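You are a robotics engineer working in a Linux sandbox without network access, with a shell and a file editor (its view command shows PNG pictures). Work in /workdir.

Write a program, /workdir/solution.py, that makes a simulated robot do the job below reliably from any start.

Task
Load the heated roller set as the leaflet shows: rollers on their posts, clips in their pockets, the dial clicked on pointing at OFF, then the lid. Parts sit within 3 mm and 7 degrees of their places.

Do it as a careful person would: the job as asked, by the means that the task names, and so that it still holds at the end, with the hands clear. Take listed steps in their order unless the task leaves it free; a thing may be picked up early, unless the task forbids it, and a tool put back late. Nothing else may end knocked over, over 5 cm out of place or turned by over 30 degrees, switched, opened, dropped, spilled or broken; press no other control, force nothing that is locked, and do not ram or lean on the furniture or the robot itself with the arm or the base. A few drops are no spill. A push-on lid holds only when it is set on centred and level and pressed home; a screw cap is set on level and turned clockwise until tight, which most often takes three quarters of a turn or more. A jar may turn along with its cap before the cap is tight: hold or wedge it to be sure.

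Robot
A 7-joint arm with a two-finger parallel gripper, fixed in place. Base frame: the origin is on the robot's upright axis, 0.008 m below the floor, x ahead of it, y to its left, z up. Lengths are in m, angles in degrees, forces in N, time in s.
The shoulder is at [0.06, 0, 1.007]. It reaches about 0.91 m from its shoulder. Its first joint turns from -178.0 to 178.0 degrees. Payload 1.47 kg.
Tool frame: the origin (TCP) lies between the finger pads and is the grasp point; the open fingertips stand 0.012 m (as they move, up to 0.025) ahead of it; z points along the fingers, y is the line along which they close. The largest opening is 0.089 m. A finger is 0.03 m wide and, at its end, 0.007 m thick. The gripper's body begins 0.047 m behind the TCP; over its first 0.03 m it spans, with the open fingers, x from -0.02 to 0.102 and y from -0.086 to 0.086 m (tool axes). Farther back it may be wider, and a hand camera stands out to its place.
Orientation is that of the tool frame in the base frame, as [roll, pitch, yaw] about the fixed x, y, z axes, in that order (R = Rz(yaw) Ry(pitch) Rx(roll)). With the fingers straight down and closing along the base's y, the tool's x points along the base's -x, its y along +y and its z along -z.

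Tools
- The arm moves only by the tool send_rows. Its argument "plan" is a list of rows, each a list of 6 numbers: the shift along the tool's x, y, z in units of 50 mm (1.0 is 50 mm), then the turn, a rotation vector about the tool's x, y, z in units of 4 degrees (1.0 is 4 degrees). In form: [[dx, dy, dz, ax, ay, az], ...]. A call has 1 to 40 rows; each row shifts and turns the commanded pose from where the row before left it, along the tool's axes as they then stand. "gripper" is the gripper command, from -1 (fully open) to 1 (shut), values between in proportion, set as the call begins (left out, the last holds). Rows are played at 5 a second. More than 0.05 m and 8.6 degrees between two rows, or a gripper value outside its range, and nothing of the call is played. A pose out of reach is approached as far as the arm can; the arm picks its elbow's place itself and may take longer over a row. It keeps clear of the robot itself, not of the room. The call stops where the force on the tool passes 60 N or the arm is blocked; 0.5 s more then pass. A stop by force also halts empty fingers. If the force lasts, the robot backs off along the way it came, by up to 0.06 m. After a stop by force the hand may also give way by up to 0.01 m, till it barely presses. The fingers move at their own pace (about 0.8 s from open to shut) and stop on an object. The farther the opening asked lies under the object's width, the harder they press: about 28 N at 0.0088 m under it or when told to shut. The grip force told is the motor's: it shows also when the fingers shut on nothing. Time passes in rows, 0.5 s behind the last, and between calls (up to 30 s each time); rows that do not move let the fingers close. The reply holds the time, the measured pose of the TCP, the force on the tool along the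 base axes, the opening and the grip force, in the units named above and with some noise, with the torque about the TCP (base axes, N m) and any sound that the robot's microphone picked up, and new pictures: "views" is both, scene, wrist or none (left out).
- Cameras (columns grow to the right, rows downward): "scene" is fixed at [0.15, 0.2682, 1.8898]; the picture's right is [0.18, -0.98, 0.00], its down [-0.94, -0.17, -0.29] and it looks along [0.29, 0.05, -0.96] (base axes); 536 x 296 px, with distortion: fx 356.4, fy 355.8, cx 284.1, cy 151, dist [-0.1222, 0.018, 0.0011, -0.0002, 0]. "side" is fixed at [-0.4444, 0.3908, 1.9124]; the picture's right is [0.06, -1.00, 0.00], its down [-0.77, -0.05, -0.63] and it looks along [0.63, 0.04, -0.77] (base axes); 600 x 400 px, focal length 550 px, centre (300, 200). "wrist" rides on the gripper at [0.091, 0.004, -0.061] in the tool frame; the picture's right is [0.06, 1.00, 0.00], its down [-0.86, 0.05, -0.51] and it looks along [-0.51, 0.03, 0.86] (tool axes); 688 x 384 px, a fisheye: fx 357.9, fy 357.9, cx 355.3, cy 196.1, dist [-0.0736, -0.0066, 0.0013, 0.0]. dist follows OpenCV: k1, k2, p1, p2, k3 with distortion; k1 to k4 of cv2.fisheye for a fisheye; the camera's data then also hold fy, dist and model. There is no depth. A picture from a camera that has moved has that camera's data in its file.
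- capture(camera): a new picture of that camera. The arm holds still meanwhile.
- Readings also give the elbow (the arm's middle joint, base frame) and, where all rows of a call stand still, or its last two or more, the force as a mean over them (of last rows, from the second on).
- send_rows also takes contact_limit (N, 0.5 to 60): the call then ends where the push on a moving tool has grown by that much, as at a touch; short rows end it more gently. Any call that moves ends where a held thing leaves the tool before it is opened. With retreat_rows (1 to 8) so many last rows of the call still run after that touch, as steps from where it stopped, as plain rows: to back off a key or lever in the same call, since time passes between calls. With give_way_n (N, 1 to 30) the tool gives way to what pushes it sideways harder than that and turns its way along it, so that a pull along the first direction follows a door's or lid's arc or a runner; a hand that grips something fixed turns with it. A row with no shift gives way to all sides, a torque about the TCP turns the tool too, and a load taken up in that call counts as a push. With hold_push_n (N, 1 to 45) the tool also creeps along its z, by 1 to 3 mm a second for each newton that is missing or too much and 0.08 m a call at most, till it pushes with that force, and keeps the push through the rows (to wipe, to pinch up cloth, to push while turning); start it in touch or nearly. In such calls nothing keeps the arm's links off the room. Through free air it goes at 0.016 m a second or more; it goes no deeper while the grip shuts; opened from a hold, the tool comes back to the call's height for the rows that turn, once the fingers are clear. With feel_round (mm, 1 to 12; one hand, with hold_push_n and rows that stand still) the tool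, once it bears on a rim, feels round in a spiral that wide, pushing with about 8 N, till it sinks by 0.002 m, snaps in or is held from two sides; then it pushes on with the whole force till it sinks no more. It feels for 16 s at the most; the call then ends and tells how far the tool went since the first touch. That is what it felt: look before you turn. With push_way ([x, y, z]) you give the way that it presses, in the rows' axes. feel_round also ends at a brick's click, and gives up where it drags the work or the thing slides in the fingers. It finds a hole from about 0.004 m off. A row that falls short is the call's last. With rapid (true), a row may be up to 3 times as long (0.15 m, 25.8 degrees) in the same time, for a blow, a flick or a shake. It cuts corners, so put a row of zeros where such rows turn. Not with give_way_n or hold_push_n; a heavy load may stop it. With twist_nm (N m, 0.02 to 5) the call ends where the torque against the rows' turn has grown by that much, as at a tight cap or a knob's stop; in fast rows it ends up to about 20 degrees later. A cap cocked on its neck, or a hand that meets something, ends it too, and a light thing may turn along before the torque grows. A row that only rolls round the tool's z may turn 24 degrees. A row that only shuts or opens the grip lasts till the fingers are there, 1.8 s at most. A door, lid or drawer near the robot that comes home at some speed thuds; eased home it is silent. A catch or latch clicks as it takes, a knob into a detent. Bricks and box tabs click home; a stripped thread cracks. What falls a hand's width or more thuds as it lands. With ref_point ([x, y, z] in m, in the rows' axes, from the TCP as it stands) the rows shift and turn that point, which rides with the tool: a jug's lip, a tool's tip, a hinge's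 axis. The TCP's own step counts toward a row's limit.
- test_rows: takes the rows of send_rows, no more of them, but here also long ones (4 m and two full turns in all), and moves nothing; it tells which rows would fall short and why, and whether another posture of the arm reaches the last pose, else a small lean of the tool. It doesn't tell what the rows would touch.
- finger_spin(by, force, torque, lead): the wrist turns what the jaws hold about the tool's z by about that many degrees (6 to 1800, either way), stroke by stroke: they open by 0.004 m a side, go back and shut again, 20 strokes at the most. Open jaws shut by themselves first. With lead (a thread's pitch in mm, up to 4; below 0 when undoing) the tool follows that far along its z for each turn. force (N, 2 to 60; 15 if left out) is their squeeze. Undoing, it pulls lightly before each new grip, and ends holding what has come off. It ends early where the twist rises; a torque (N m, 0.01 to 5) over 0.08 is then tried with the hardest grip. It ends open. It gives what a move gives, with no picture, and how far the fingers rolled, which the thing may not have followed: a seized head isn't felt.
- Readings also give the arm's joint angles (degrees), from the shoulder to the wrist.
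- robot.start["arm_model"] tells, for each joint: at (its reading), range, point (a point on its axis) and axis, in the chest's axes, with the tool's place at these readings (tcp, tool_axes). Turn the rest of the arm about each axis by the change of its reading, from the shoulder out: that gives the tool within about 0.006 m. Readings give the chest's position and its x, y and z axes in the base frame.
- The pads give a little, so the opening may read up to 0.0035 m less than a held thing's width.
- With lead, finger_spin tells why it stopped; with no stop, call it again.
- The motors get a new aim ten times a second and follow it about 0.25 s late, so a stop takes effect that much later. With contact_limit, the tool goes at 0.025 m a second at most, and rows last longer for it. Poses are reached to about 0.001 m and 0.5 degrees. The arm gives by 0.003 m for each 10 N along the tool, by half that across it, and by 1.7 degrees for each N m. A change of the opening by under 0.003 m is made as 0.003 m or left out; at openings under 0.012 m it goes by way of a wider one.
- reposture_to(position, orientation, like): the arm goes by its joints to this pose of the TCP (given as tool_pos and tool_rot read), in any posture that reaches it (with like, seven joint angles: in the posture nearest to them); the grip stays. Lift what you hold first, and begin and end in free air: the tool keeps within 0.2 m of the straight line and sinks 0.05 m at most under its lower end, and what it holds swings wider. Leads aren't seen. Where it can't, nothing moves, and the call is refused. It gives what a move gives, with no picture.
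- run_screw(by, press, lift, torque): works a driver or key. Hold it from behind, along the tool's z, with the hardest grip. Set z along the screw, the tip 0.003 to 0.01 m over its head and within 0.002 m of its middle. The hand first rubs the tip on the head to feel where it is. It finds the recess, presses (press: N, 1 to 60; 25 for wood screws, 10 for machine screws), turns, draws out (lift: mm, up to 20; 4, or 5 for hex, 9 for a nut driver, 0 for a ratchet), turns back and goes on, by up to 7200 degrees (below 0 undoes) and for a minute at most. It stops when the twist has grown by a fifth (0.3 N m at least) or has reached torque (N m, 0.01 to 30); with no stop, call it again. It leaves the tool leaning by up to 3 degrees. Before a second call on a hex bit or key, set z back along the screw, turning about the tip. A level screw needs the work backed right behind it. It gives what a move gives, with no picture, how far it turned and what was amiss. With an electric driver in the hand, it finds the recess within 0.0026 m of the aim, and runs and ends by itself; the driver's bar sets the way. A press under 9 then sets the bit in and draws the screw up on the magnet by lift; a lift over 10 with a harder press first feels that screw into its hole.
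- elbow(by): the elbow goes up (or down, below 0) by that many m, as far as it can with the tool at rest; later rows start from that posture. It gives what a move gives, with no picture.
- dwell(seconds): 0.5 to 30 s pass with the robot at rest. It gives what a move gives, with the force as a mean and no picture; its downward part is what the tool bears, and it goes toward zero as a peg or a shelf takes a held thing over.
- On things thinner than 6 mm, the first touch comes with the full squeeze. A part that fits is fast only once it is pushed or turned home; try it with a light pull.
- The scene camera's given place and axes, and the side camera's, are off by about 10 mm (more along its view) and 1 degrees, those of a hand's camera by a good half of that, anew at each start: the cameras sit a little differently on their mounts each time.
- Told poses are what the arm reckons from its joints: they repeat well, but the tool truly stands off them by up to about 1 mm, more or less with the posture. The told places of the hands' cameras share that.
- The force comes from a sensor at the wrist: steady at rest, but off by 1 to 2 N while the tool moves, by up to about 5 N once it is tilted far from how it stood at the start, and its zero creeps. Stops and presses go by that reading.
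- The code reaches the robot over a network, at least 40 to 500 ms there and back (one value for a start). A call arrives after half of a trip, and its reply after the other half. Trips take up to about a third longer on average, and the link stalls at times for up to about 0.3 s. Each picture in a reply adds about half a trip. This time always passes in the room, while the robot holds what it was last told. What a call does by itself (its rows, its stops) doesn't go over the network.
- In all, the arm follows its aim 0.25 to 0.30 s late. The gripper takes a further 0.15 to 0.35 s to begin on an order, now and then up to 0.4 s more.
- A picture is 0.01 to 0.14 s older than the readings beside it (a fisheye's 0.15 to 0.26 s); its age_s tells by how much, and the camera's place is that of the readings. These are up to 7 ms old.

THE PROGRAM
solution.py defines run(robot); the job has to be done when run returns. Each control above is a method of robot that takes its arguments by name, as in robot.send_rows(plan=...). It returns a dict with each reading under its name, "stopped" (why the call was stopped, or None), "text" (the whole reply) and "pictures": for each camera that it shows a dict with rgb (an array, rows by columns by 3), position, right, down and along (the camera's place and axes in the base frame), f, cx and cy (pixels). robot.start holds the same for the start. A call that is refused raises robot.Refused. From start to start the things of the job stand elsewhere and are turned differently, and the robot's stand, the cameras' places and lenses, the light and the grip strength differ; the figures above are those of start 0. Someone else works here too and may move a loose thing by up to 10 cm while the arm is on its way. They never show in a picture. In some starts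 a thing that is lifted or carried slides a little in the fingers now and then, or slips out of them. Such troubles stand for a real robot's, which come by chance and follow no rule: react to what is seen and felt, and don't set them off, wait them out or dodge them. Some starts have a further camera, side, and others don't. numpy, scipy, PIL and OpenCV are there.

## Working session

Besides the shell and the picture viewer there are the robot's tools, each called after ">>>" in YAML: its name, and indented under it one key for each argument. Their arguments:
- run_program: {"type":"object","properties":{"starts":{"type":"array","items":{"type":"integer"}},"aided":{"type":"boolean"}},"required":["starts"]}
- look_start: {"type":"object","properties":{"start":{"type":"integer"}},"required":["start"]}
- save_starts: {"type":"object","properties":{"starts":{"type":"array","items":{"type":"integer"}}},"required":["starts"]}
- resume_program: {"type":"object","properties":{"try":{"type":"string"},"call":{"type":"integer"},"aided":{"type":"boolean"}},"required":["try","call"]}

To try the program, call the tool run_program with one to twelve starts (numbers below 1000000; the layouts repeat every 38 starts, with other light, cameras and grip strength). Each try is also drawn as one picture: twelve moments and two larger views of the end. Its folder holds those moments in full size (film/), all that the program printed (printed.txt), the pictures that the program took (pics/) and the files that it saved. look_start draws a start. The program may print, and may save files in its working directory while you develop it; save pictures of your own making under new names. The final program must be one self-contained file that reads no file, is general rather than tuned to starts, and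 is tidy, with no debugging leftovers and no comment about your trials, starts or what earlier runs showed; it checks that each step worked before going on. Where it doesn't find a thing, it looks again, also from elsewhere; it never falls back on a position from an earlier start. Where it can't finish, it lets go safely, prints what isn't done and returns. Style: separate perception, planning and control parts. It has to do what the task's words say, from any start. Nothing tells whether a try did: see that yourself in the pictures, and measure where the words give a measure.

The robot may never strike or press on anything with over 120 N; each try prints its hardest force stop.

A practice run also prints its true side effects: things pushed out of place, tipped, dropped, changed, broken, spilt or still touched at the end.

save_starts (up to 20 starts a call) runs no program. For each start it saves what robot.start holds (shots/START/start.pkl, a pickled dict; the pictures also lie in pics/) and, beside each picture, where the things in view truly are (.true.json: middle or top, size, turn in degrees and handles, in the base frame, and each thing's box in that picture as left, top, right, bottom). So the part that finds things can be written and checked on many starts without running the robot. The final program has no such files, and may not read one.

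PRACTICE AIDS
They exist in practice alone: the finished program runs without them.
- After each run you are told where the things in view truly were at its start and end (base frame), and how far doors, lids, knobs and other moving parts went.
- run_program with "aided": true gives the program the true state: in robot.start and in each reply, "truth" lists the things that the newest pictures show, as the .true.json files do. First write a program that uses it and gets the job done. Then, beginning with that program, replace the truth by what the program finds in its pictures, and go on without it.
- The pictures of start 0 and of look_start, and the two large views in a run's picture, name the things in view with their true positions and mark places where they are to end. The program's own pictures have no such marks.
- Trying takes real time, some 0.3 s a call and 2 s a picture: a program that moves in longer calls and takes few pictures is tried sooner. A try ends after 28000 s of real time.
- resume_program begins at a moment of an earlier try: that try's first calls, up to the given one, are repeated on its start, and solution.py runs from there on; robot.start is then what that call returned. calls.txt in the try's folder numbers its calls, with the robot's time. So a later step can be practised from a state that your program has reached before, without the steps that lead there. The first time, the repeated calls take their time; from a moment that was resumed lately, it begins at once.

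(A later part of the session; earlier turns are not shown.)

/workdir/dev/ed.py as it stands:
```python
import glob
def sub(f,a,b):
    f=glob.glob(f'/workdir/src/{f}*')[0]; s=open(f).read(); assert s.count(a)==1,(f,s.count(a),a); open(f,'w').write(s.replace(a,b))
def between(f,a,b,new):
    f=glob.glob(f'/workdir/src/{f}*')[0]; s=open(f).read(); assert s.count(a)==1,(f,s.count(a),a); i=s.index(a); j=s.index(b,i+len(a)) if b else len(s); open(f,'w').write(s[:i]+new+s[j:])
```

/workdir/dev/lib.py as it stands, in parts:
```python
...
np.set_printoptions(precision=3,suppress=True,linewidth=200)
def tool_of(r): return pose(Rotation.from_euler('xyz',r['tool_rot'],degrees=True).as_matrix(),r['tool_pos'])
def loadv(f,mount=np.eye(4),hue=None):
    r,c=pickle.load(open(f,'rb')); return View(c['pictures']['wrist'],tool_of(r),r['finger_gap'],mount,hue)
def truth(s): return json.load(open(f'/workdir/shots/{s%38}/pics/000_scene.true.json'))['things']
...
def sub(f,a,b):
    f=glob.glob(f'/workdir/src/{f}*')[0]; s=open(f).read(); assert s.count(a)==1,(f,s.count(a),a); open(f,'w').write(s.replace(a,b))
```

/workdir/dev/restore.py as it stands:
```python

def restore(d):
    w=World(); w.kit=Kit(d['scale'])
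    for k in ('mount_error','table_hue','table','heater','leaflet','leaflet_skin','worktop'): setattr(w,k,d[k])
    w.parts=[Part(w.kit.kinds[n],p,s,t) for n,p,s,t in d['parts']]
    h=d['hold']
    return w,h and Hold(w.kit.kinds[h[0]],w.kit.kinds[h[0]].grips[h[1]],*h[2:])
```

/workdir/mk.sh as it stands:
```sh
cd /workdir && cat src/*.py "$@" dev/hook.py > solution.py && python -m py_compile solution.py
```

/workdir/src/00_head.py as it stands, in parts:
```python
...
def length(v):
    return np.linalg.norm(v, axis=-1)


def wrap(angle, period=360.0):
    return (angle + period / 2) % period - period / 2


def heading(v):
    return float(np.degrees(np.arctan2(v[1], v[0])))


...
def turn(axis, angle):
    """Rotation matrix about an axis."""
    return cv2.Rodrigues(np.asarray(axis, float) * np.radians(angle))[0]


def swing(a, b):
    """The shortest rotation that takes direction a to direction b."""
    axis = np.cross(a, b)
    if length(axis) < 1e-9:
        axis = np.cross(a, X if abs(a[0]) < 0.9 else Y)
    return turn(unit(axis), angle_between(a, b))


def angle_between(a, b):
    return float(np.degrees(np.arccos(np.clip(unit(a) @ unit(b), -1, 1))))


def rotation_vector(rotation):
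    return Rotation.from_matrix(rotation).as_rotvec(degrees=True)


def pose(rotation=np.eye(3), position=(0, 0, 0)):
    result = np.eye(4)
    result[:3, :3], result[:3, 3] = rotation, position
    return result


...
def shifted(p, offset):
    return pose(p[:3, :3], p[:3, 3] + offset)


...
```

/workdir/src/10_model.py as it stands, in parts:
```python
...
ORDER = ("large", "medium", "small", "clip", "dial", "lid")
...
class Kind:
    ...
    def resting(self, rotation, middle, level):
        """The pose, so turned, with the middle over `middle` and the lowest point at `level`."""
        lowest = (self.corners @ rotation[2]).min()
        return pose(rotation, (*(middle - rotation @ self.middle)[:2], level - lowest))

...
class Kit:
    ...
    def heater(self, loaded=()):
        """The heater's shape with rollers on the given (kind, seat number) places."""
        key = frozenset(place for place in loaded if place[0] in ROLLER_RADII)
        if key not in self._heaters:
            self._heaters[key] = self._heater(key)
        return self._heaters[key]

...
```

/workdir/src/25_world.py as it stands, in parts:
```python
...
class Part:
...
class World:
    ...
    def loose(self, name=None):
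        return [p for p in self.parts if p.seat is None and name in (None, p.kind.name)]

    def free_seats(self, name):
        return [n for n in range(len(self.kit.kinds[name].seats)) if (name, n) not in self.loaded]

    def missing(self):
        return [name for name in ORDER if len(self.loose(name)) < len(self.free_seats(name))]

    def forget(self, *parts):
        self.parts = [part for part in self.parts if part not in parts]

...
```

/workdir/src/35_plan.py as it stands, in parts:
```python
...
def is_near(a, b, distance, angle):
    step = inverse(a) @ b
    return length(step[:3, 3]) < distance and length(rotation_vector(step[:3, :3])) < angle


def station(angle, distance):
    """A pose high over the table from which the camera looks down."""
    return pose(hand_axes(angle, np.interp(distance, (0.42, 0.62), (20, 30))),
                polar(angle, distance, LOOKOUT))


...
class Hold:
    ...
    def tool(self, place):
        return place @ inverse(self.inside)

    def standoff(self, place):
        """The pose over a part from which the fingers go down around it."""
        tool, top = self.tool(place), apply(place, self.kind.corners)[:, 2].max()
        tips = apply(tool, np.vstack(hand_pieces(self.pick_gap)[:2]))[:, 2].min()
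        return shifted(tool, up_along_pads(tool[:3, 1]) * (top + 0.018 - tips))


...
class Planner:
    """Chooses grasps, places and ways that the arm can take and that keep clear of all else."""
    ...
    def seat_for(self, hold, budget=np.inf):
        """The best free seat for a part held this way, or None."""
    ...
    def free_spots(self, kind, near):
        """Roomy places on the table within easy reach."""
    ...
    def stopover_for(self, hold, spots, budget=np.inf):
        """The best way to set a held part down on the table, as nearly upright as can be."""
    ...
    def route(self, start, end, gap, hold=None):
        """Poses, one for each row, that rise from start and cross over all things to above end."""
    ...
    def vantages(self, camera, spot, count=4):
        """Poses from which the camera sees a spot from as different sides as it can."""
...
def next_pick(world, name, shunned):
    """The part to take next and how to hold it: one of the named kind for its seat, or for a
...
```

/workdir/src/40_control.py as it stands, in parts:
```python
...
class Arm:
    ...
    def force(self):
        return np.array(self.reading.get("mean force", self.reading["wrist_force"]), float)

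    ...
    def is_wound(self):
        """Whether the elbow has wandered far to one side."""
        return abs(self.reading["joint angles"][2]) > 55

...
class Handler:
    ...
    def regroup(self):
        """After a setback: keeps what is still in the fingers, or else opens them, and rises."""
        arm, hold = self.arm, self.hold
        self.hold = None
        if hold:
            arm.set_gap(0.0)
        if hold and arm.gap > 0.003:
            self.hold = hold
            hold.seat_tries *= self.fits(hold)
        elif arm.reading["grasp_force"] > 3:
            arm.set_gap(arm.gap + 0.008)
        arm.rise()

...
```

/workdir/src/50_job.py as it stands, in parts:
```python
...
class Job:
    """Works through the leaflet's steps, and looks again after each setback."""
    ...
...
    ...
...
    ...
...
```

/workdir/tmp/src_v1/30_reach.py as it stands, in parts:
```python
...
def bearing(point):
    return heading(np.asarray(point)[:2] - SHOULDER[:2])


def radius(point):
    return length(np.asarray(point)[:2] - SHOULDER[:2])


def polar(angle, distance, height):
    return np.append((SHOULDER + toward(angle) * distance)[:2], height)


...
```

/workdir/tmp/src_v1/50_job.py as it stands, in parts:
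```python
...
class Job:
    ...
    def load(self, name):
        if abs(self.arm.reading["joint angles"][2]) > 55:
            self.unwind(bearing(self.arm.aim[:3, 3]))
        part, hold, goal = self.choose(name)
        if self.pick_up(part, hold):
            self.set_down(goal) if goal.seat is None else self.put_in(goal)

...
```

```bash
        self.world.refute(*self.world.loose(name))
        raise Setback(f"no {name} part was found that the hand can take", places[0])

    def step(self):
        """Does the one thing that is due next."""
        name = self.due()
        if not self.surveyed:
            self.scout.survey(self.scene)
            self.surveyed, self.trouble = True, None
            trace("survey", self.world)
            if self.world.missing():
                raise Setback("some parts have not shown yet", self.world.deck)
        elif self.trouble is not None:
            self.recover()
        elif self.handler.hold:
            self.handler.deliver()
        elif name in ("dial", "lid") and not self.verified:
            self.scout.verify()
            self.verified = True
        elif name == "lid" and not self.clicked and self.presses < 3:
            self.presses += 1
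            try:
                self.handler.press_home(next(p for p in self.world.seated if p.kind.name == "dial"))
            finally:
                self.clicked = self.handler.heard_click()
        else:
            self.take(name)

    def work(self):
        most_seated = setbacks = 0
        for _ in range(self.MOST_STEPS):
            try:
                self.step()
            except Setback as setback:
                print(f"Setback: {setback}")
                self.trouble = self.arm.pose[:3, 3] if setback.place is None else setback.place
                setbacks += 1
            if len(self.world.seated) > most_seated:
                most_seated, setbacks = len(self.world.seated), 0
            if not self.due() or setbacks >= self.MOST_SETBACKS_IN_A_ROW:
                return

    def finish(self):
        """Sets down what is still held, takes the hand clear and reports."""
        for _ in range(2):
            with contextlib.suppress(Setback):
                self.handler.regroup()
                if self.handler.hold:
                    self.handler.set_down()
        undone = [f"{len(self.world.free_seats(name))} x {name}" for name in ORDER
                  if self.world.free_seats(name)]
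        undone += ["the dial's click"] * (not self.clicked)
        print("Not done: " + ", ".join(undone) if undone else "Done: the set is loaded and closed.")


def run(robot):
    job = Job(robot)
    job.work()
    job.finish()
E
python - <<'E'
exec(open('dev/ed.py').read())
sub('00','import functools\n','import contextlib\nimport functools\nimport heapq\n')
sub('00','''from scipy.spatial.transform import Rotation

''','''from scipy.spatial.transform import Rotation


class Setback(Exception):
    """A step did not work out; the job looks again, first at `place`, and retries."""

    def __init__(self, reason, place=None):
        super().__init__(reason)
        self.place = place


''')
sub('40','''class Arm:
''','''# Where a part is tried in turn (mm along and across its seat) when it bears on the rim.
NUDGES = {"clip": [(0, 0), (1.2, 0), (-1.2, 0), (0, 0.9), (0, -0.9)],
          "lid": [(0, 0), (1.5, 0), (-1.5, 0), (0, 1.5), (0, -1.5)]}


class Arm:
''')
sub('40','''# ======================================================================================


# Where''','''# ======================================================================================

# Where''')
# world
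sub('25','''class Part:
    kind''','''class Part:
    """`seen_from`: the camera's distance when the pose was measured (0: seen from all sides)."""
    kind''')
between('25','    def top_shows(self, kind, place):','    def settled(','')
sub('25','''class Sighting:
''','''def right_way_up(views, kind, place, blockers):
    """A round part's pose, turned over if the views put its red mark at the other end."""
    total = 0.0
    for view, end in itertools.product(views, (1, -1)):
        face = np.vstack([disc(size, kind.height * (end > 0), sides=16) for size in (0.002, 0.006)])
        face = apply(place, face)
        facing_share = end * unit(view.eye - face[0]) @ place[:3, 2]
        if facing_share > 0.2 and view.shows(face, blockers).mean() > 0.8:
            total += end * facing_share * (pick(view.maps["red"], view.project(face)).max() - 0.2)
    return kind.flipped(place) if total < 0 else place


class Sighting:
''')
sub('25','''        if kind.is_round and fit.support and self.top_shows(kind, fit.pose) < 0:
            fit.pose = kind.flipped(fit.pose)
''','''        if kind.is_round and fit.support:
            fit.pose = right_way_up(self.views, kind, fit.pose, self.known)
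''')
sub('25','''            fit = fit_pointer(view, kind, fit.pose, self.blockers)
        fit.support *= ramp(self.filling''','''            fit = fit_pointer(view, kind, fit.pose, self.blockers)
        elif kind.name in ROLLER_RADII and length(guess[:3, 3] - view.eye) < 0.25:
            fit.pose = right_way_up([view], kind, fit.pose, self.blockers)
        fit.support *= ramp(self.filling''')
sub('25','self.parts, self.hints = [], []','self.parts, self.hints, self.mirages = [], [], []')
sub('25','''    def view(self, picture''','''    def refute(self, *parts):
        """Forgets parts that are not as they seemed; one picture will hardly bring them back."""
        self.forget(*parts)
        self.mirages += parts

    def view(self, picture''')
sub('25','''from heater views."""
''','''from heater views."""
        if len(fits) < 4:
            raise Setback("the heater did not show well enough")
''')
sub('25','''    def new_parts(self, wanted):''','''    def new_parts(self, wanted, mirages):''')
sub('25','''            if is_sure(kind, fit) and self.blockers.distance(part.middle[None])[0] > 0.006:
''','''            if any(m.kind is kind and length(m.middle - part.middle) < 0.03 for m in mirages):
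                fit.support -= 0.25
            if is_sure(kind, fit) and self.blockers.distance(part.middle[None])[0] > 0.006:
''')
between('25','    def notice(self, view):','    def seat_of(','''    def recheck(self, sighting):
        """Measures the known loose parts anew. Returns those that show, and those that should."""
        view, shown, doubtful = sighting.view, [], []
        for part in sorted(self.loose(), key=lambda p: length(p.middle - view.eye)):
            distance = length(part.middle - view.eye)
            if distance < 0.7 and sighting.share_shown(part.kind, part.pose) > 0.6:
                fit = sighting.fit(part.kind, part.pose)
                if part.seen_from == 1.0:
                    trace("pick", view, fit, part.pose)
                if not is_sure(part.kind, fit):
                    doubtful.append(part)
                    continue
                if distance < 1.2 * part.seen_from or length(fit.pose[:3, 3] - part.pose[:3, 3]) > 0.006:
                    part.pose, part.seen_from = fit.pose, distance
                shown.append(part)
            sighting.explain(part)
        self.forget(*(part for part in doubtful if length(part.middle - view.eye) < 0.55
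                      and sighting.filling(part.kind, part.pose) < 0.3))
        return shown, doubtful

    def sighting(self, view):
        return Sighting(view, self.kit, self.table, self.worktop, self.fixed_bodies())

    def notice(self, view):
        """Brings the loose parts up to date with a picture and returns those that it shows.
        Places where something has the colour of a missing part are added to the hints."""
        sighting = self.sighting(view)
        shown, doubtful = self.recheck(sighting)
        for new in sighting.new_parts(self.missing() + [p.kind.name for p in doubtful], self.mirages):
            rivals = [p for p in self.loose()
                      if p.distance(new.middle) < 0.008 or p.kind.name == new.kind.name == "lid"]
            if all(p in doubtful and (p.kind is new.kind or new.seen_from < p.seen_from) for p in rivals):
                self.forget(*rivals, *(p for p in self.loose() if new.distance(p.middle) < 0))
                self.parts.append(new)
                shown.append(new)
        for colour in {PAINTS[self.kit.kinds[name].paint][0] for name in self.missing()}:
            self.hints += [sighting.spot(pixels) for pixels in sighting.leftovers(colour, 200, 6000)]
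        return shown

    def locate(self, views, middle, half):
        """Takes stock within `half` of a point: finds the parts there, however they lie."""
        shown = [part for view in views for part in self.recheck(self.sighting(view))[0]]
        self.forget(*(part for part in self.loose() if part.kind.name != "lid" and shown.count(part) < 2
                      and length((part.middle - middle)[:2]) < half - 0.03))
        for view in views:
            self.adopt_seated(view, middle, half)
        for _ in range(4):
            known = self.fixed_bodies() + [body for part in self.loose() for body in part.bodies]
            inspection = Inspection(views, middle, half, self.table, known)
            kinds = [self.kit.kinds[name] for name in self.missing() if name != "lid"]
            kind, fit = max(((kind, inspection.find(kind)) for kind in kinds),
                            key=lambda pair: pair[1].support, default=(None, Fit(None)))
            if kind:
                trace("locate", kind.name, apply(fit.pose, kind.middle), fit.pose[2, :3], fit.support)
            if fit.support < 0.62:
                return
            self.parts.append(Part(kind, fit.pose, 0.0, self.seat_of(kind, fit.pose)))

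    def adopt_seated(self, view, middle, half):
        """Finds missing parts that sit in seats near a point which were thought to be free."""
        for kind in (self.kit.kinds[name] for name in self.missing()):
            for seat in self.free_seats(kind.name):
                part = Part(kind, self.heater @ kind.seats[seat], seat=seat)
                if length((part.middle - middle)[:2]) < half and self.fit_seated(view, part, part.pose):
                    self.parts.append(part)

    def confirm_seated(self, view, parts):
        """Those of some seated parts that a picture shows sitting well."""
        anchor = apply(inverse(self.heater), np.mean([part.middle for part in parts], axis=0))
        fitted = self.follow_heater(view, anchor)
        return [part for part in parts if fitted is not None
                and self.fit_seated(view, part, fitted @ inverse(self.heater) @ part.pose)]

''')
# dev
s=open('dev/hook.py').read()
s=s.replace(" m={f.mark_support:.2f}","")
s=s[:s.index('def _state(j)')]+'''def _state(h):
    w=h.world; d=h.hold
    return dict(camera=h.arm.camera,mount_error=w.mount_error,table_hue=w.table_hue,scale=w.kit.scale,table=w.table,heater=w.heater,leaflet=w.leaflet,leaflet_skin=w.leaflet_skin,worktop=w.worktop,
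      parts=[(p.kind.name,p.pose,p.seen_from,p.seat) for p in w.parts],hold=d and (d.kind.name,[g is d.grip for g in d.kind.grips].index(True),d.inside,d.play,d.seat_tries),aim=h.arm.aim)
_look=Handler.look
def _look2(self):
    v=_look(self); _pk.dump(_state(self),open(f'w{_REC.n:04d}.pkl','wb')); return v
Handler.look=_look2
_step=Job.step
def _step2(self):
    _pk.dump(dict(_state(self.handler),job=dict(verified=self.verified,clicked=self.clicked,trouble=self.trouble)),open(f's{_REC.n:04d}.pkl','wb'))
    print(f' step s{_REC.n:04d} cpu={_time.process_time():.0f}',self.due()); return _step(self)
Job.step=_step2
_inspect=Scout.inspect
def _inspect2(self,spot,half):
    print(' inspect',spot,half); return _inspect(self,spot,half)
Scout.inspect=_inspect2
'''
s=s.replace("][-8:])","][-12:])")
open('dev/hook.py','w').write(s)
s=open('dev/restore.py').read().replace('grips[h[1]],h[2])','grips[h[1]],*h[2:])'); open('dev/restore.py','w').write(s)
s=open('dev/lib.py').read().replace('Probes(v,shape','Probes([v],shape'); open('dev/lib.py','w').write(s)
s=open('mkres.sh').read().replace('''self.world,self.hold=restore(_D)
Job.__init__=_init2
Job.survey=lambda self:None''','''w,self.handler.hold=restore(_D); self.world.__dict__.update(w.__dict__); self.surveyed=True; self.__dict__.update(_D.get('job',{{}}))
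Job.__init__=_init2'''); open('mkres.sh','w').write(s)
open('tmp/l.sh','w').write('''# compact log: l.sh run
grep -v '^   ' /workdir/runs/$1/log.txt | grep -E 'choose|Setback|slid|felt|pressed|left the tool|REFUSED|Error|survey|Not done|Done|inspect|locate|(held|seated|heater|pick) #[0-9]* s=0.[0-7]|^ down ([3-9]\\.|[1-9][0-9]\\.)' | cut -c1-${2:-150}
''')
E
sh mk.sh && python -m pyflakes solution.py 2>&1 | head; cat mkres.sh; ls runs/012_start38/s*.pkl runs/012_start51/s*.pkl| tr '\n' ' '
```

```text
python3.13: No module named pyflakes
# usage: sh mkres.sh runs/X/sNNNN.pkl [extra.py]
cd /workdir && python - "$1" <<'E'
import sys
open('tmp/resume.py','w').write(open('dev/restore.py').read()+f"""
import pickle
_D=pickle.loads({open(sys.argv[1],'rb').read()!r})
_init=Job.__init__
def _init2(self,robot):
    robot.start=dict(robot.dwell(seconds=.5)); robot.start['pictures']=robot.capture(camera='wrist')['pictures']
    _init(self,robot); w,self.handler.hold=restore(_D); self.world.__dict__.update(w.__dict__); self.surveyed=True; self.__dict__.update(_D.get('job',{{}}))
Job.__init__=_init2
""")
E
sh mk.sh tmp/resume.py $2
runs/012_start38/s0022.pkl runs/012_start38/s0039.pkl runs/012_start38/s0054.pkl runs/012_start38/s0069.pkl runs/012_start38/s0084.pkl runs/012_start38/s0099.pkl runs/012_start38/s0114.pkl runs/012_start38/s0129.pkl runs/012_start38/s0144.pkl runs/012_start38/s0159.pkl runs/012_start38/s0174.pkl runs/012_start38/s0189.pkl runs/012_start38/s0204.pkl runs/012_start38/s0219.pkl runs/012_start38/s0234.pkl runs/012_start38/s0246.pkl runs/012_start38/s0258.pkl runs/012_start38/s0270.pkl runs/012_start38/s0282.pkl runs/012_start38/s0294.pkl runs/012_start51/s0022.pkl runs/012_start51/s0030.pkl runs/012_start51/s0045.pkl runs/012_start51/s0060.pkl runs/012_start51/s0075.pkl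 runs/012_start51/s0090.pkl runs/012_start51/s0105.pkl runs/012_start51/s0120.pkl runs/012_start51/s0133.pkl runs/012_start51/s0148.pkl runs/012_start51/s0193.pkl runs/012_start51/s0239.pkl 
```

```bash
cd /workdir && cat > tmp/plan_test.py <<'E'
exec(open('/workdir/dev/lib.py').read())
import multiprocessing as mp
def one(d):
    out=[d]
    f=sorted(glob.glob(d+'/s0*.pkl'))
    if not f: return d+' none'
    D=[pickle.load(open(x,'rb')) for x in f[:2]]; D=[x for x in D if x['heater'] is not None][0]
    w,_=restore(D); tool=station(bearing(w.deck),.44)
    for name in ORDER:
        n=0
        while w.free_seats(name) and n<8:
            n+=1; t=time.time()
            part,hold=next_pick(w,name,[])
            if not part: out.append(f'{name} NONE {[round(radius(p.middle),2) for p in w.loose(name)]}'); break
            T=hold.tool(part.pose); so=hold.standoff(part.pose)
            Planner(w).route(tool,so,hold.pick_gap); w.forget(part)
            P=Planner(w,hold.kind)
            if hold.seat_tries:
                g=P.seat_for(hold); place=w.heater@g.place
            else:
                g=P.stopover_for(hold,P.free_spots(hold.kind,part.middle)); place=g.place
            Planner(w).route(T,hold.tool(shifted(place,.07*Z)),hold.grip.width,hold)
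            w.parts.append(Part(hold.kind,place,seat=g.seat)); tool=hold.tool(place)
            l=angle_between(T[:3,2],-Z)
            if l>5 or g.seat is None or g.cost>1 or time.time()-t>4 or name=='lid': out.append(f'{name} r={radius(part.middle):.2f} lean={l:.0f} play={hold.play} seat={g.seat} c={g.cost:.1f} t={time.time()-t:.1f}')
    t=time.time(); v=Planner(w).vantages(D['camera'],w.deck); out.append(f'vant {time.time()-t:.1f} '+str([(round(wrap(heading(x[:3,0])-bearing(w.deck))),round(angle_between(x[:3,2],-Z))) for x in v]))
    return '\n  '.join(out)
with mp.Pool(4) as p:
    for r in p.map(one,sorted(glob.glob('runs/'+sys.argv[1]))): print(r)
E
nproc; time python tmp/plan_test.py '012*'
```

```text
2
runs/012_start38
  dial r=0.73 lean=10 play=0.016 seat=0 c=0.9 t=0.5
  lid r=0.83 lean=50 play=0.016 seat=0 c=2.6 t=0.2
  vant 0.1 [(-120, 30), (-100, 0), (-20, 0), (60, 0)]
runs/012_start39
  large r=0.72 lean=10 play=0.016 seat=2 c=0.3 t=0.5
  large r=0.48 lean=10 play=0.016 seat=3 c=0.4 t=0.6
  medium r=0.72 lean=10 play=0.016 seat=0 c=0.3 t=0.5
  small r=0.84 lean=40 play=0.016 seat=0 c=1.9 t=0.8
  clip r=0.49 lean=10 play=0.016 seat=1 c=1.9 t=0.2
  clip r=0.76 lean=20 play=0.016 seat=None c=1.0 t=0.3
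  clip r=0.60 lean=20 play=0.016 seat=0 c=2.5 t=0.2
  lid r=0.84 lean=40 play=0.016 seat=None c=1.8 t=0.3
  lid r=0.64 lean=0 play=0.016 seat=0 c=0.3 t=0.0
  vant 0.1 [(-140, 0), (-100, 30), (20, 0), (100, 0)]
runs/012_start40
  lid r=0.72 lean=10 play=0.016 seat=0 c=0.5 t=0.1
  vant 0.1 [(-120, 30), (0, 0), (80, 0), (140, 0)]
runs/012_start51
  medium r=0.70 lean=10 play=0.016 seat=1 c=0.3 t=0.5
  lid r=0.83 lean=50 play=0.016 seat=0 c=2.8 t=0.2
  vant 0.1 [(-120, 30), (-40, 0), (40, 0), (120, 0)]
real	0m10.879s
user	0m16.803s
sys	0m0.267s
```

```bash
cd /workdir && sh mkres.sh runs/012_start38/s0234.pkl
```

```text
(no output)
```

>>> resume_program:
  try: "012_start38"
  call: 234

```text
start 38: the program crashed; ended at 442 s after 2 calls; force stops 0; side effects: none; picture: runs/015_start38/film.png
truly, at the start (base frame, m): roller heater middle [0.468, 0.372, 0.793], turned -27.0 degrees; large heated roller middle [0.259, 0.411, 0.779], turned -37.0 degrees; large heated roller middle [0.331, 0.506, 0.779], turned 177.0 degrees; large heated roller middle [0.564, 0.085, 0.779], turned 116.0 degrees; large heated roller middle [0.367, 0.6, 0.779], turned -159.0 degrees; medium heated roller middle [0.619, 0.096, 0.779], turned -65.0 degrees; medium heated roller middle [0.313, 0.253, 0.779], turned -37.0 degrees; medium heated roller middle [0.247, 0.503, 0.779], turned -171.0 degrees; medium heated roller middle [0.717, 0.219, 0.779], turned -96.0 degrees; small heated roller middle [0.558, 0.168, 0.779], turned -78.0 degrees; small heated roller middle [0.169, 0.383, 0.779], turned -33.0 degrees; small heated roller middle [0.46, 0.205, 0.779], turned -42.0 degrees; small heated roller middle [0.627, 0.255, 0.779], turned 61.0 degrees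; white roller clip middle [0.111, 0.434, 0.766], turned -72.0 degrees; white roller clip middle [0.167, 0.501, 0.766], turned -78.0 degrees; white roller clip middle [0.241, 0.624, 0.766], turned 176.0 degrees
truly, at the end (base frame, m): roller heater middle [0.468, 0.372, 0.793], turned -27.0 degrees; large heated roller middle [0.448, 0.455, 0.824], turned -94.0 degrees; large heated roller middle [0.401, 0.479, 0.824], turned -124.0 degrees; large heated roller middle [0.54, 0.408, 0.824], turned 111.0 degrees; large heated roller middle [0.494, 0.431, 0.824], turned -176.0 degrees; medium heated roller middle [0.378, 0.434, 0.824], turned -23.0 degrees; medium heated roller middle [0.425, 0.411, 0.824], turned -29.0 degrees; medium heated roller middle [0.472, 0.388, 0.824], turned 146.0 degrees; medium heated roller middle [0.519, 0.364, 0.824], turned -77.0 degrees; small heated roller middle [0.406, 0.372, 0.824], turned -50.0 degrees; small heated roller middle [0.359, 0.396, 0.824], turned -57.0 degrees; small heated roller middle [0.499, 0.325, 0.824], turned -40.0 degrees; small heated roller middle [0.452, 0.349, 0.824], turned 79.0 degrees; white roller clip middle [0.111, 0.434, 0.766], turned -72.0 degrees; white roller clip middle [0.167, 0.501, 0.766], turned -78.0 degrees; white roller clip middle [0.549, 0.297, 0.811], turned 153.0 degrees
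Traceback (most recent call last):
KeyError: 'scene'
 cpu 0
Traceback (most recent call last):
  File "solution.py", line 2249, in run
    try: _run(_REC)
         ~~~~^^^^^^
  File "solution.py", line 2199, in run
    job = Job(robot)
  File "solution.py", line 2215, in _init2
    _init(self,robot); w,self.handler.hold=restore(_D); self.world.__dict__.update(w.__dict__); self.surveyed=True; self.__dict__.update(_D.get('job',{}))
    ~~~~~^^^^^^^^^^^^
  File "solution.py", line 2118, in __init__
    self.scene = camera_pose(robot.start["pictures"]["scene"])
                             ~~~~~~~~~~~~~~~~~~~~~~~^^^^^^^^^
KeyError: 'scene'
```

```bash
cd /workdir && sed -i "s/\['pictures'\]\$/['pictures']; robot.start['pictures']['scene']=robot.start['pictures']['wrist']/" mkres.sh && grep -n scene mkres.sh && sh mkres.sh runs/012_start38/s0234.pkl
```

```text
9:    robot.start=dict(robot.dwell(seconds=.5)); robot.start['pictures']=robot.capture(camera='wrist')['pictures']; robot.start['pictures']['scene']=robot.start['pictures']['wrist']
```

>>> resume_program:
  try: "012_start38"
  call: 234

```text
start 38: the program crashed; ended at 442 s after 2 calls; force stops 0; side effects: none; picture: runs/016_start38/film.png
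truly, at the start (base frame, m): roller heater middle [0.468, 0.372, 0.793], turned -27.0 degrees; large heated roller middle [0.259, 0.411, 0.779], turned -37.0 degrees; large heated roller middle [0.331, 0.506, 0.779], turned 177.0 degrees; large heated roller middle [0.564, 0.085, 0.779], turned 116.0 degrees; large heated roller middle [0.367, 0.6, 0.779], turned -159.0 degrees; medium heated roller middle [0.619, 0.096, 0.779], turned -65.0 degrees; medium heated roller middle [0.313, 0.253, 0.779], turned -37.0 degrees; medium heated roller middle [0.247, 0.503, 0.779], turned -171.0 degrees; medium heated roller middle [0.717, 0.219, 0.779], turned -96.0 degrees; small heated roller middle [0.558, 0.168, 0.779], turned -78.0 degrees; small heated roller middle [0.169, 0.383, 0.779], turned -33.0 degrees; small heated roller middle [0.46, 0.205, 0.779], turned -42.0 degrees; small heated roller middle [0.627, 0.255, 0.779], turned 61.0 degrees; white roller clip middle [0.111, 0.434, 0.766], turned -72.0 degrees; white roller clip middle [0.167, 0.501, 0.766], turned -78.0 degrees; white roller clip middle [0.241, 0.624, 0.766], turned 176.0 degrees
truly, at the end (base frame, m): roller heater middle [0.468, 0.372, 0.793], turned -27.0 degrees; large heated roller middle [0.448, 0.455, 0.824], turned -94.0 degrees; large heated roller middle [0.401, 0.479, 0.824], turned -124.0 degrees; large heated roller middle [0.54, 0.408, 0.824], turned 111.0 degrees; large heated roller middle [0.494, 0.431, 0.824], turned -176.0 degrees; medium heated roller middle [0.378, 0.434, 0.824], turned -23.0 degrees; medium heated roller middle [0.425, 0.411, 0.824], turned -29.0 degrees; medium heated roller middle [0.472, 0.388, 0.824], turned 146.0 degrees; medium heated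 roller middle [0.519, 0.364, 0.824], turned -77.0 degrees; small heated roller middle [0.406, 0.372, 0.824], turned -50.0 degrees; small heated roller middle [0.359, 0.396, 0.824], turned -57.0 degrees; small heated roller middle [0.499, 0.325, 0.824], turned -40.0 degrees; small heated roller middle [0.452, 0.349, 0.824], turned 79.0 degrees; white roller clip middle [0.111, 0.434, 0.766], turned -72.0 degrees; white roller clip middle [0.167, 0.501, 0.766], turned -78.0 degrees; white roller clip middle [0.549, 0.297, 0.811], turned 153.0 degrees
Traceback (most recent call last):
TypeError: can't multiply sequence by non-int of type 'numpy.bool'
 cpu 1
Traceback (most recent call last):
  File "solution.py", line 2249, in run
    try: _run(_REC)
         ~~~~^^^^^^
  File "solution.py", line 2200, in run
    job.work()
    ~~~~~~~~^^
  File "solution.py", line 2175, in work
    self.step()
    ~~~~~~~~~^^
  File "solution.py", line 2279, in _step2
    print(f' step s{_REC.n:04d} cpu={_time.process_time():.0f}',self.due()); return _step(self)
                                                                                    ~~~~~^^^^^^
  File "solution.py", line 2169, in step
    self.take(name)
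    ~~~~~~~~~^^^^^^
  File "solution.py", line 2140, in take
    self.handler.pick_up(part, hold)
    ~~~~~~~~~~~~~~~~~~~~^^^^^^^^^^^^
  File "solution.py", line 1813, in pick_up
    self.travel(hold.standoff(part.pose), hold.pick_gap)
    ~~~~~~~~~~~^^^^^^^^^^^^^^^^^^^^^^^^^^^^^^^^^^^^^^^^^
  File "solution.py", line 1802, in travel
    stopped = arm.send(route + [target] * 2 * arrives, gap)
                               ~~~~~~~~~~~~~^~~~~~~~~
TypeError: can't multiply sequence by non-int of type 'numpy.bool'
```

```bash
cd /workdir && python - <<'E'
exec(open('dev/ed.py').read())
sub('35','    return length(step[:3, 3]) < distance and length(rotation_vector(step[:3, :3])) < angle','    return bool(length(step[:3, 3]) < distance and length(rotation_vector(step[:3, :3])) < angle)')
E
cat > tmp/fuzz.py <<'E'
# control-flow fuzz: teleporting robot, stubbed perception with random failures
exec(open('/workdir/dev/lib.py').read())
import random,types,traceback,io
D=pickle.load(open(sys.argv[1],'rb')); r0,c0=pickle.load(open(sorted(glob.glob(os.path.dirname(sys.argv[1])+'/p0*.pkl'))[0],'rb'))
class R:
    class Refused(Exception): pass
    def __init__(s,q):
        s.q=q; s.start=dict(r0,pictures=dict(wrist=c0['pictures']['wrist'],scene=c0['pictures']['wrist'])); s.T=tool_of(r0); s.gap=.089; s.n=0
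    def rd(s,stop=None):
        s.n+=1
        return {'tool_pos':list(s.T[:3,3]),'tool_rot':list(Rotation.from_matrix(s.T[:3,:3]).as_euler('xyz',degrees=True)),'wrist_force':[0,0,0],'finger_gap':s.gap,'grasp_force':random.choice([0,28]),'joint angles':[0,0,random.choice([0]*9+[60]),0,0,0,0],'stopped':stop,'text':'','heard':'snap' if random.random()<.03 else None}
    def send_rows(s,plan,gripper=None,**k):
        json.dumps([plan,gripper,k]); assert 0<len(plan)<=40
        for row in plan:
            assert length(np.array(row[:3]))<=1.0001 and length(np.array(row[3:]))*4<=8.6,row
        if gripper is not None:
            s.gap=(1-gripper)/2*.089
            if gripper==1 and random.random()>s.q: s.gap=s.w
        stop=None
        if random.random()<s.q/3: plan=plan[:len(plan)//2]; stop=random.choice(['force','the held thing left the tool'])
        for row in plan: s.T=s.T@pose(turn(np.array(row[3:]),4),np.array(row[:3])*.05)
        return s.rd(stop)
    def reposture_to(s,position,orientation,like):
        json.dumps([position,orientation,like]); s.T=tool_of(dict(tool_pos=position,tool_rot=orientation)); return s.rd()
for seed in range(int(sys.argv[2]),int(sys.argv[3])):
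    random.seed(seed); q=[0,.03,.1,.25][seed%4]; rob=R(q); job=Job(rob); w,_=restore(D); W=job.world; W.__dict__.update(w.__dict__); job.surveyed=True
    ok=lambda:random.random()>q
    job.handler.look=lambda:types.SimpleNamespace(tool=job.arm.pose)
    pu=job.handler.pick_up
    def pick_up(p,h): rob.w=h.grip.width; return pu(p,h)
    job.handler.pick_up=pick_up
    def notice(v):
        W.hints+=[polar(bearing(W.deck)+random.uniform(-50,50),random.uniform(.3,.9),W.table+.02)]
        return [p for p in W.loose() if ok()]
    W.notice=notice
    W.fit_held=lambda v,h:h.pose if ok() else (None if ok() else shifted(h.pose,-.008*Z))
    W.follow_heater=lambda *a:W.heater if ok() else None
    W.fit_seated=lambda *a:ok()
    def locate(views,m,half):
        for n in W.missing():
            if random.random()<.5:
                k=W.kit.kinds[n]; up=random.choice(k.rests)
                W.parts.append(Part(k,k.resting(turn(Z,random.uniform(0,360))@swing(up,Z),random.choice(Planner(W).free_spots(k,m)),W.table),0.0))
    W.locate=locate
    t=time.time(); o=sys.stdout; sys.stdout=b=io.StringIO()
    try: job.work(); job.finish()
    except Exception: sys.stdout=o; traceback.print_exc()
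    sys.stdout=o; L=b.getvalue().splitlines()
    import collections
    print(seed,q,rob.n,round(time.time()-t),L[-1:],len(L), L[-9:-1] if 'Not' in ''.join(L[-1:]) else '')
E
time python tmp/fuzz.py runs/012_start38/s0204.pkl 0 8 2>&1 | cut -c1-700
```

```text
0 0 109 1 ["Not done: the dial's click"] 4 ['Setback: the fingers did not find the top of the dial', 'Setback: the fingers did not find the top of the dial', 'Setback: the fingers did not find the top of the dial']
1 0.03 419 18 ["Not done: the dial's click"] 9 ['Setback: the heater is no longer where it was', 'Setback: the fingers did not close on the clip part', 'Setback: the clip part did not stay as it was set down', 'Setback: the clip part did not stay as it was set down', 'Setback: the fingers did not find the top of the dial', 'Setback: the fingers did not find the top of the dial', 'Setback: the fingers did not find the top of the dial', 'Setback: the arm did not get to its lookout']
2 0.1 249 10 ["Not done: 1 x clip, 1 x dial, 1 x lid, the dial's click"] 14 ['Setback: the fingers did not close on the clip part', 'Setback: the part slipped out of the fingers', 'Setback: the part slipped out of the fingers', 'Setback: a move stopped: force', 'Setback: a move stopped: force', 'Setback: the clip part did not stay as it was set down', 'Setback: the clip part does not show in its seat', 'Setback: the part slipped out of the fingers']
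3 0.25 173 10 ["Not done: 3 x clip, 1 x dial, 1 x lid, the dial's click"] 17 ['Setback: the part slipped out of the fingers', 'Setback: a move stopped: force', 'Setback: the part slipped out of the fingers', 'Setback: the fingers met something on their way down to the clip part', 'Setback: the part slipped out of the fingers', 'Setback: the arm did not get to its lookout', 'Setback: the arm did not get to its lookout', 'Setback: a move stopped: force']
4 0 94 1 ['Done: the set is loaded and closed.'] 2 
5 0.03 430 66 ["Not done: 1 x dial, 1 x lid, the dial's click"] 10 ['Setback: the fingers did not close on the dial part', 'Setback: the fingers did not close on the dial part', 'Setback: the dial part did not stay as it was set down', 'Setback: the dial part did not stay as it was set down', 'Setback: the part slipped out of the fingers', 'Setback: the part slipped out of the fingers', 'Setback: the part slipped out of the fingers', 'Setback: the dial part does not lie as it seemed to']
6 0.1 187 13 ["Not done: 2 x clip, 1 x dial, 1 x lid, the dial's click"] 13 ['Setback: the clip part does not lie as it seemed to', 'Setback: the part slipped out of the fingers', 'Setback: the fingers did not close on the clip part', 'Setback: the part slipped out of the fingers', 'Setback: a move stopped: force', 'Setback: the part slipped out of the fingers', 'Setback: the clip part does not lie as it seemed to', 'Setback: the part slipped out of the fingers']
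7 0.25 85 1 ["Not done: 4 x clip, 1 x dial, 1 x lid, the dial's click"] 10 ['Setback: the clip part does not lie as it seemed to', 'Setback: the part slipped out of the fingers', 'Setback: the heater is no longer where it was', 'Setback: the heater is no longer where it was', 'Setback: a move stopped: force', 'Setback: a move stopped: force', 'Setback: the arm did not get to its lookout', 'Setback: the arm did not get to its lookout']
real	2m7.272s
user	2m7.083s
sys	0m0.157s
```

```bash
cd /workdir && python - <<'E'
exec(open('dev/ed.py').read())
sub('50','''                self.trouble = self.arm.pose''','''                if self.trouble is None:
                    self.trouble = self.arm.pose''')
E
sh mkres.sh runs/012_start38/s0234.pkl
```

```text
(no output)
```

>>> resume_program:
  try: "012_start38"
  call: 234

```text
start 38: the program ran to its end; ended at 771 s after 191 calls; force stops 0; side effects: none; picture: runs/017_start38/film.png
truly, at the start (base frame, m): roller heater middle [0.468, 0.372, 0.793], turned -27.0 degrees; large heated roller middle [0.259, 0.411, 0.779], turned -37.0 degrees; large heated roller middle [0.331, 0.506, 0.779], turned 177.0 degrees; large heated roller middle [0.564, 0.085, 0.779], turned 116.0 degrees; large heated roller middle [0.367, 0.6, 0.779], turned -159.0 degrees; medium heated roller middle [0.619, 0.096, 0.779], turned -65.0 degrees; medium heated roller middle [0.313, 0.253, 0.779], turned -37.0 degrees; medium heated roller middle [0.247, 0.503, 0.779], turned -171.0 degrees; medium heated roller middle [0.717, 0.219, 0.779], turned -96.0 degrees; small heated roller middle [0.558, 0.168, 0.779], turned -78.0 degrees; small heated roller middle [0.169, 0.383, 0.779], turned -33.0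 degrees; small heated roller middle [0.46, 0.205, 0.779], turned -42.0 degrees; small heated roller middle [0.627, 0.255, 0.779], turned 61.0 degrees; white roller clip middle [0.111, 0.434, 0.766], turned -72.0 degrees; white roller clip middle [0.167, 0.501, 0.766], turned -78.0 degrees; white roller clip middle [0.241, 0.624, 0.766], turned 176.0 degrees
truly, at the end (base frame, m): roller heater middle [0.468, 0.372, 0.793], turned -27.0 degrees; large heated roller middle [0.448, 0.455, 0.824], turned -94.0 degrees; large heated roller middle [0.401, 0.479, 0.824], turned -124.0 degrees; large heated roller middle [0.54, 0.408, 0.824], turned 111.0 degrees; large heated roller middle [0.494, 0.432, 0.824], turned -176.0 degrees; medium heated roller middle [0.378, 0.434, 0.824], turned -23.0 degrees; medium heated roller middle [0.425, 0.411, 0.824], turned -29.0 degrees; medium heated roller middle [0.472, 0.388, 0.824], turned 146.0 degrees; medium heated roller middle [0.519, 0.364, 0.824], turned -77.0 degrees; small heated roller middle [0.406, 0.372, 0.824], turned -50.0 degrees; small heated roller middle [0.359, 0.396, 0.824], turned -57.0 degrees; small heated roller middle [0.499, 0.325, 0.824], turned -40.0 degrees; small heated roller middle [0.452, 0.349, 0.824], turned 80.0 degrees; white roller clip middle [0.594, 0.387, 0.811], turned 153.0 degrees; white roller clip middle [0.564, 0.328, 0.811], turned 153.0 degrees; white roller clip middle [0.548, 0.298, 0.811], turned 153.0 degrees
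Setback: the lid part did not go into its seat
Not done: the dial's click
 cpu 5
```

```bash
cd /workdir; grep -v '^   ' runs/017_start38/log.txt | grep -v '^  #' | cut -c1-170; ls runs/017_start38/film
```

```text
 step s0002 cpu=1 clip
 choose clip 0.83 [0.16 0.5  0.77] True
 pick #5 s=0.90 d=[1.15 5.12 0.01] e=[ 0.    0.   -0.71]
 step s0008 cpu=1 clip
 held #10 s=0.97 d=[-0.04  0.41 -0.76] e=[-0.02  0.03 -0.  ]
 heater #10 s=0.93 d=[-0.18  0.26 -0.64] e=[-0.04 -0.02 -0.02]
 held #13 s=0.98 d=[ 0.09 -0.16 -0.14] e=[ 0.01 -0.15  0.  ]
 heater #13 s=0.92 d=[ 0.26 -0.07 -1.03] e=[-0.06 -0.04 -0.01]
 mouth [ 0.29  0.66 -6.37] [-0.4  0.5  0. ] (0, 0)
 down 2.41 [-2.4  0.9  1.8]
 heater #21 s=0.95 d=[-0.22  0.05 -0.52] e=[-0.08 -0.04 -0.02]
 seated #21 s=0.98 d=[ 0.47 -0.3   0.  ] e=[ 0.   -0.   -0.14]
 step s0021 cpu=2 clip
 choose clip 0.86 [0.11 0.43 0.77] True
 pick #24 s=0.90 d=[0.72 1.99 0.01] e=[-0.   -0.    0.46]
 step s0027 cpu=2 clip
 held #29 s=0.99 d=[-0.34  0.27 -0.56] e=[ 0.02 -0.42 -0.  ]
 heater #29 s=0.93 d=[ 0.01  0.1  -0.6 ] e=[-0.09  0.01  0.01]
 held #32 s=0.99 d=[ 0.54 -0.22 -0.3 ] e=[-0.18 -0.14 -0.  ]
 heater #32 s=0.90 d=[ 0.06 -0.15 -0.66] e=[0.   0.03 0.02]
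 mouth [ 0.36 -0.04 -4.98] [-0.3 -0.1 -0.1] (0, 0)
 down 2.4 [-0.2  0.   0.6]
 heater #40 s=0.89 d=[-0.01  0.12 -0.83] e=[-0.07  0.02 -0.01]
 seated #40 s=0.99 d=[ 0.13  0.43 -0.  ] e=[-0.   -0.   -0.12]
 step s0040 cpu=2 dial
 heater #42 s=0.98 d=[ 0.37 -0.39 -0.58] e=[ 0.09  0.05 -0.  ]
 seated #42 s=0.93 d=[0.01 0.35 0.01] e=[ 0.03 -0.   -0.05]
 seated #42 s=0.96 d=[ 0.59 -0.09  0.34] e=[ 0.04 -0.   -0.07]
 seated #42 s=0.82 d=[ 0.18 -0.67  0.11] e=[ 0.18 -0.   -0.31]
 seated #42 s=0.91 d=[0.43 0.01 0.25] e=[ 0.03 -0.   -0.05]
 step s0042 cpu=3 dial
 choose dial 2.04 [0.2  0.72 0.75] True
 pick #45 s=0.91 d=[-1.44  2.69 -0.27] e=[-0.86  0.02  4.74]
 step s0048 cpu=3 dial
 held #50 s=1.00 d=[ 1.54  0.3  -1.83] e=[-0.    0.21  0.  ]
 heater #50 s=0.95 d=[-0.39  0.06 -0.03] e=[-0.06 -0.12  0.02]
 held #53 s=0.97 d=[ 0.58  0.15 -0.44] e=[-0.    0.15  0.  ]
 heater #53 s=0.95 d=[ 0.19 -0.01 -0.47] e=[-0.07 -0.11 -0.08]
 mouth [ 0.09  0.07 -5.61] [-0.4  1.2 -0.5] (0, 0)
 down 1.3 [-0.4  1.2 -0.5]
 heater #60 s=0.98 d=[-0.28  0.22 -0.16] e=[-0.11 -0.12  0.  ]
 seated #60 s=0.90 d=[-0.08 -0.05 -0.01] e=[-0.2   0.    1.16]
 step s0060 cpu=3 lid
 pressed False [-7.62 -3.72 34.02]
 heater #78 s=0.97 d=[-0.17  0.27 -0.06] e=[-0.08 -0.07  0.12]
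 seated #78 s=0.94 d=[-0.5  -0.52  0.  ] e=[ 0.   -0.    0.52]
 step s0078 cpu=4 lid
 pressed False [-6.01 -3.73 33.37]
 heater #96 s=0.96 d=[ 0.04  0.21 -0.14] e=[-0.09 -0.07 -0.02]
 seated #96 s=0.96 d=[-0.46 -0.54  0.  ] e=[-0.    0.01  1.9 ]
 step s0096 cpu=4 lid
 pressed False [-6.78 -4.09 34.92]
 heater #114 s=0.97 d=[ 0.08 -0.06 -0.15] e=[-0.06 -0.05 -0.01]
 seated #114 s=0.95 d=[-0.49 -0.35 -0.  ] e=[-0.01 -0.01  2.07]
 step s0114 cpu=4 lid
 choose lid 7.97 [0.89 0.08 0.8 ] True
 pick #116 s=0.95 d=[-2.64 -0.77 -3.11] e=[-0.03 -0.    0.03]
 step s0119 cpu=4 lid
 held #121 s=0.92 d=[-0.24  0.31 -0.92] e=[ 0.  -0.6  0. ]
 heater #121 s=0.75 d=[-0.53  0.07 -0.99] e=[ 0.18  0.1  -0.06]
 mouth [-0.3   0.05  0.28] [-0.3  0.2 -3.2] (0, 0)
 mouth [ 1.79 -0.09  0.51] [-0.3  0.2 -3.1] (1.5, 0)
 mouth [-0.54  0.21 -1.29] [-0.4  0.3 -2.4] (-1.5, 0)
 mouth [ 0.68  2.14 -0.64] [-0.2  0.2 -3.1] (0, 1.5)
 mouth [-0.07 -1.39 -0.5 ] [-0.3  0.2 -2.6] (0, -1.5)
 down 5.42 [-0.3  0.2 -2.6]
 held #139 s=0.93 d=[-0.62 -0.08 -1.01] e=[ 0.   -0.58  0.  ]
 heater #139 s=0.76 d=[ 0.3   0.01 -0.1 ] e=[0.09 0.1  0.02]
 mouth [ 0.77  0.31 -0.38] [-0.3  0.  -2.1] (0, 0)
 mouth [ 1.49  0.31 -0.78] [-0.3  0.3 -3. ] (1.5, 0)
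 mouth [-1.56  0.05 -0.96] [-0.6  0.1 -2.5] (-1.5, 0)
 mouth [ 0.89  1.75 -0.85] [-0.2  0.2 -2.4] (0, 1.5)
 mouth [-0.07 -1.61  0.34] [-0.3  0.4 -2.8] (0, -1.5)
 down 6.21 [-0.3  0.4 -2.8]
Setback: the lid part did not go into its seat
 step s0155 cpu=4 lid
 heater #159 s=0.86 d=[ 0.42  0.9  -0.04] e=[-0.07  0.05  0.07]
 step s0159 cpu=5 lid
 held #161 s=0.92 d=[-0.61  0.15 -0.19] e=[ 0.   -0.54  0.  ]
 heater #161 s=0.75 d=[-0.18  0.02 -0.63] e=[0.09 0.11 0.01]
 mouth [ 0.89  0.47 -0.67] [-0.4  0.1 -2.2] (0, 0)
 mouth [ 1.82  0.29 -0.97] [-0.6  0.1 -2.5] (1.5, 0)
 mouth [-0.7   1.07 -1.24] [-0.3  0.1 -2.7] (-1.5, 0)
 mouth [-0.18  1.78 -0.92] [-0.2  0.2 -2.8] (0, 1.5)
 mouth [ 0.08 -0.65 -1.55] [-0.3  0.1 -3.4] (0, -1.5)
 down 4.4 [-0.3  0.1 -3.4]
 held #179 s=0.93 d=[-0.33  0.11 -1.17] e=[ 0.   -0.72  0.  ]
 heater #179 s=0.73 d=[ 0.25 -0.14 -0.2 ] e=[0.06 0.11 0.05]
 mouth [ 0.09 -0.61  0.93] [-0.5  0.1 -3.1] (0, 0)
 mouth [ 3.53 -0.7  -3.88] [-1.2  0.4 -2.9] (1.5, 0)
 down 2.33 [-0.7  0.7 -3.1]
 heater #190 s=0.85 d=[ 0.36  0.04 -0.2 ] e=[0.02 0.09 0.04]
 seated #190 s=0.95 d=[ 0.8  -0.89  1.02] e=[-0.02  0.    0.02]
Not done: the dial's click
00_441s.png
01_464s.png
02_489s.png
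03_515s.png
04_543s.png
05_573s.png
06_603s.png
07_637s.png
08_672s.png
09_708s.png
10_746s.png
11_771s.png
```

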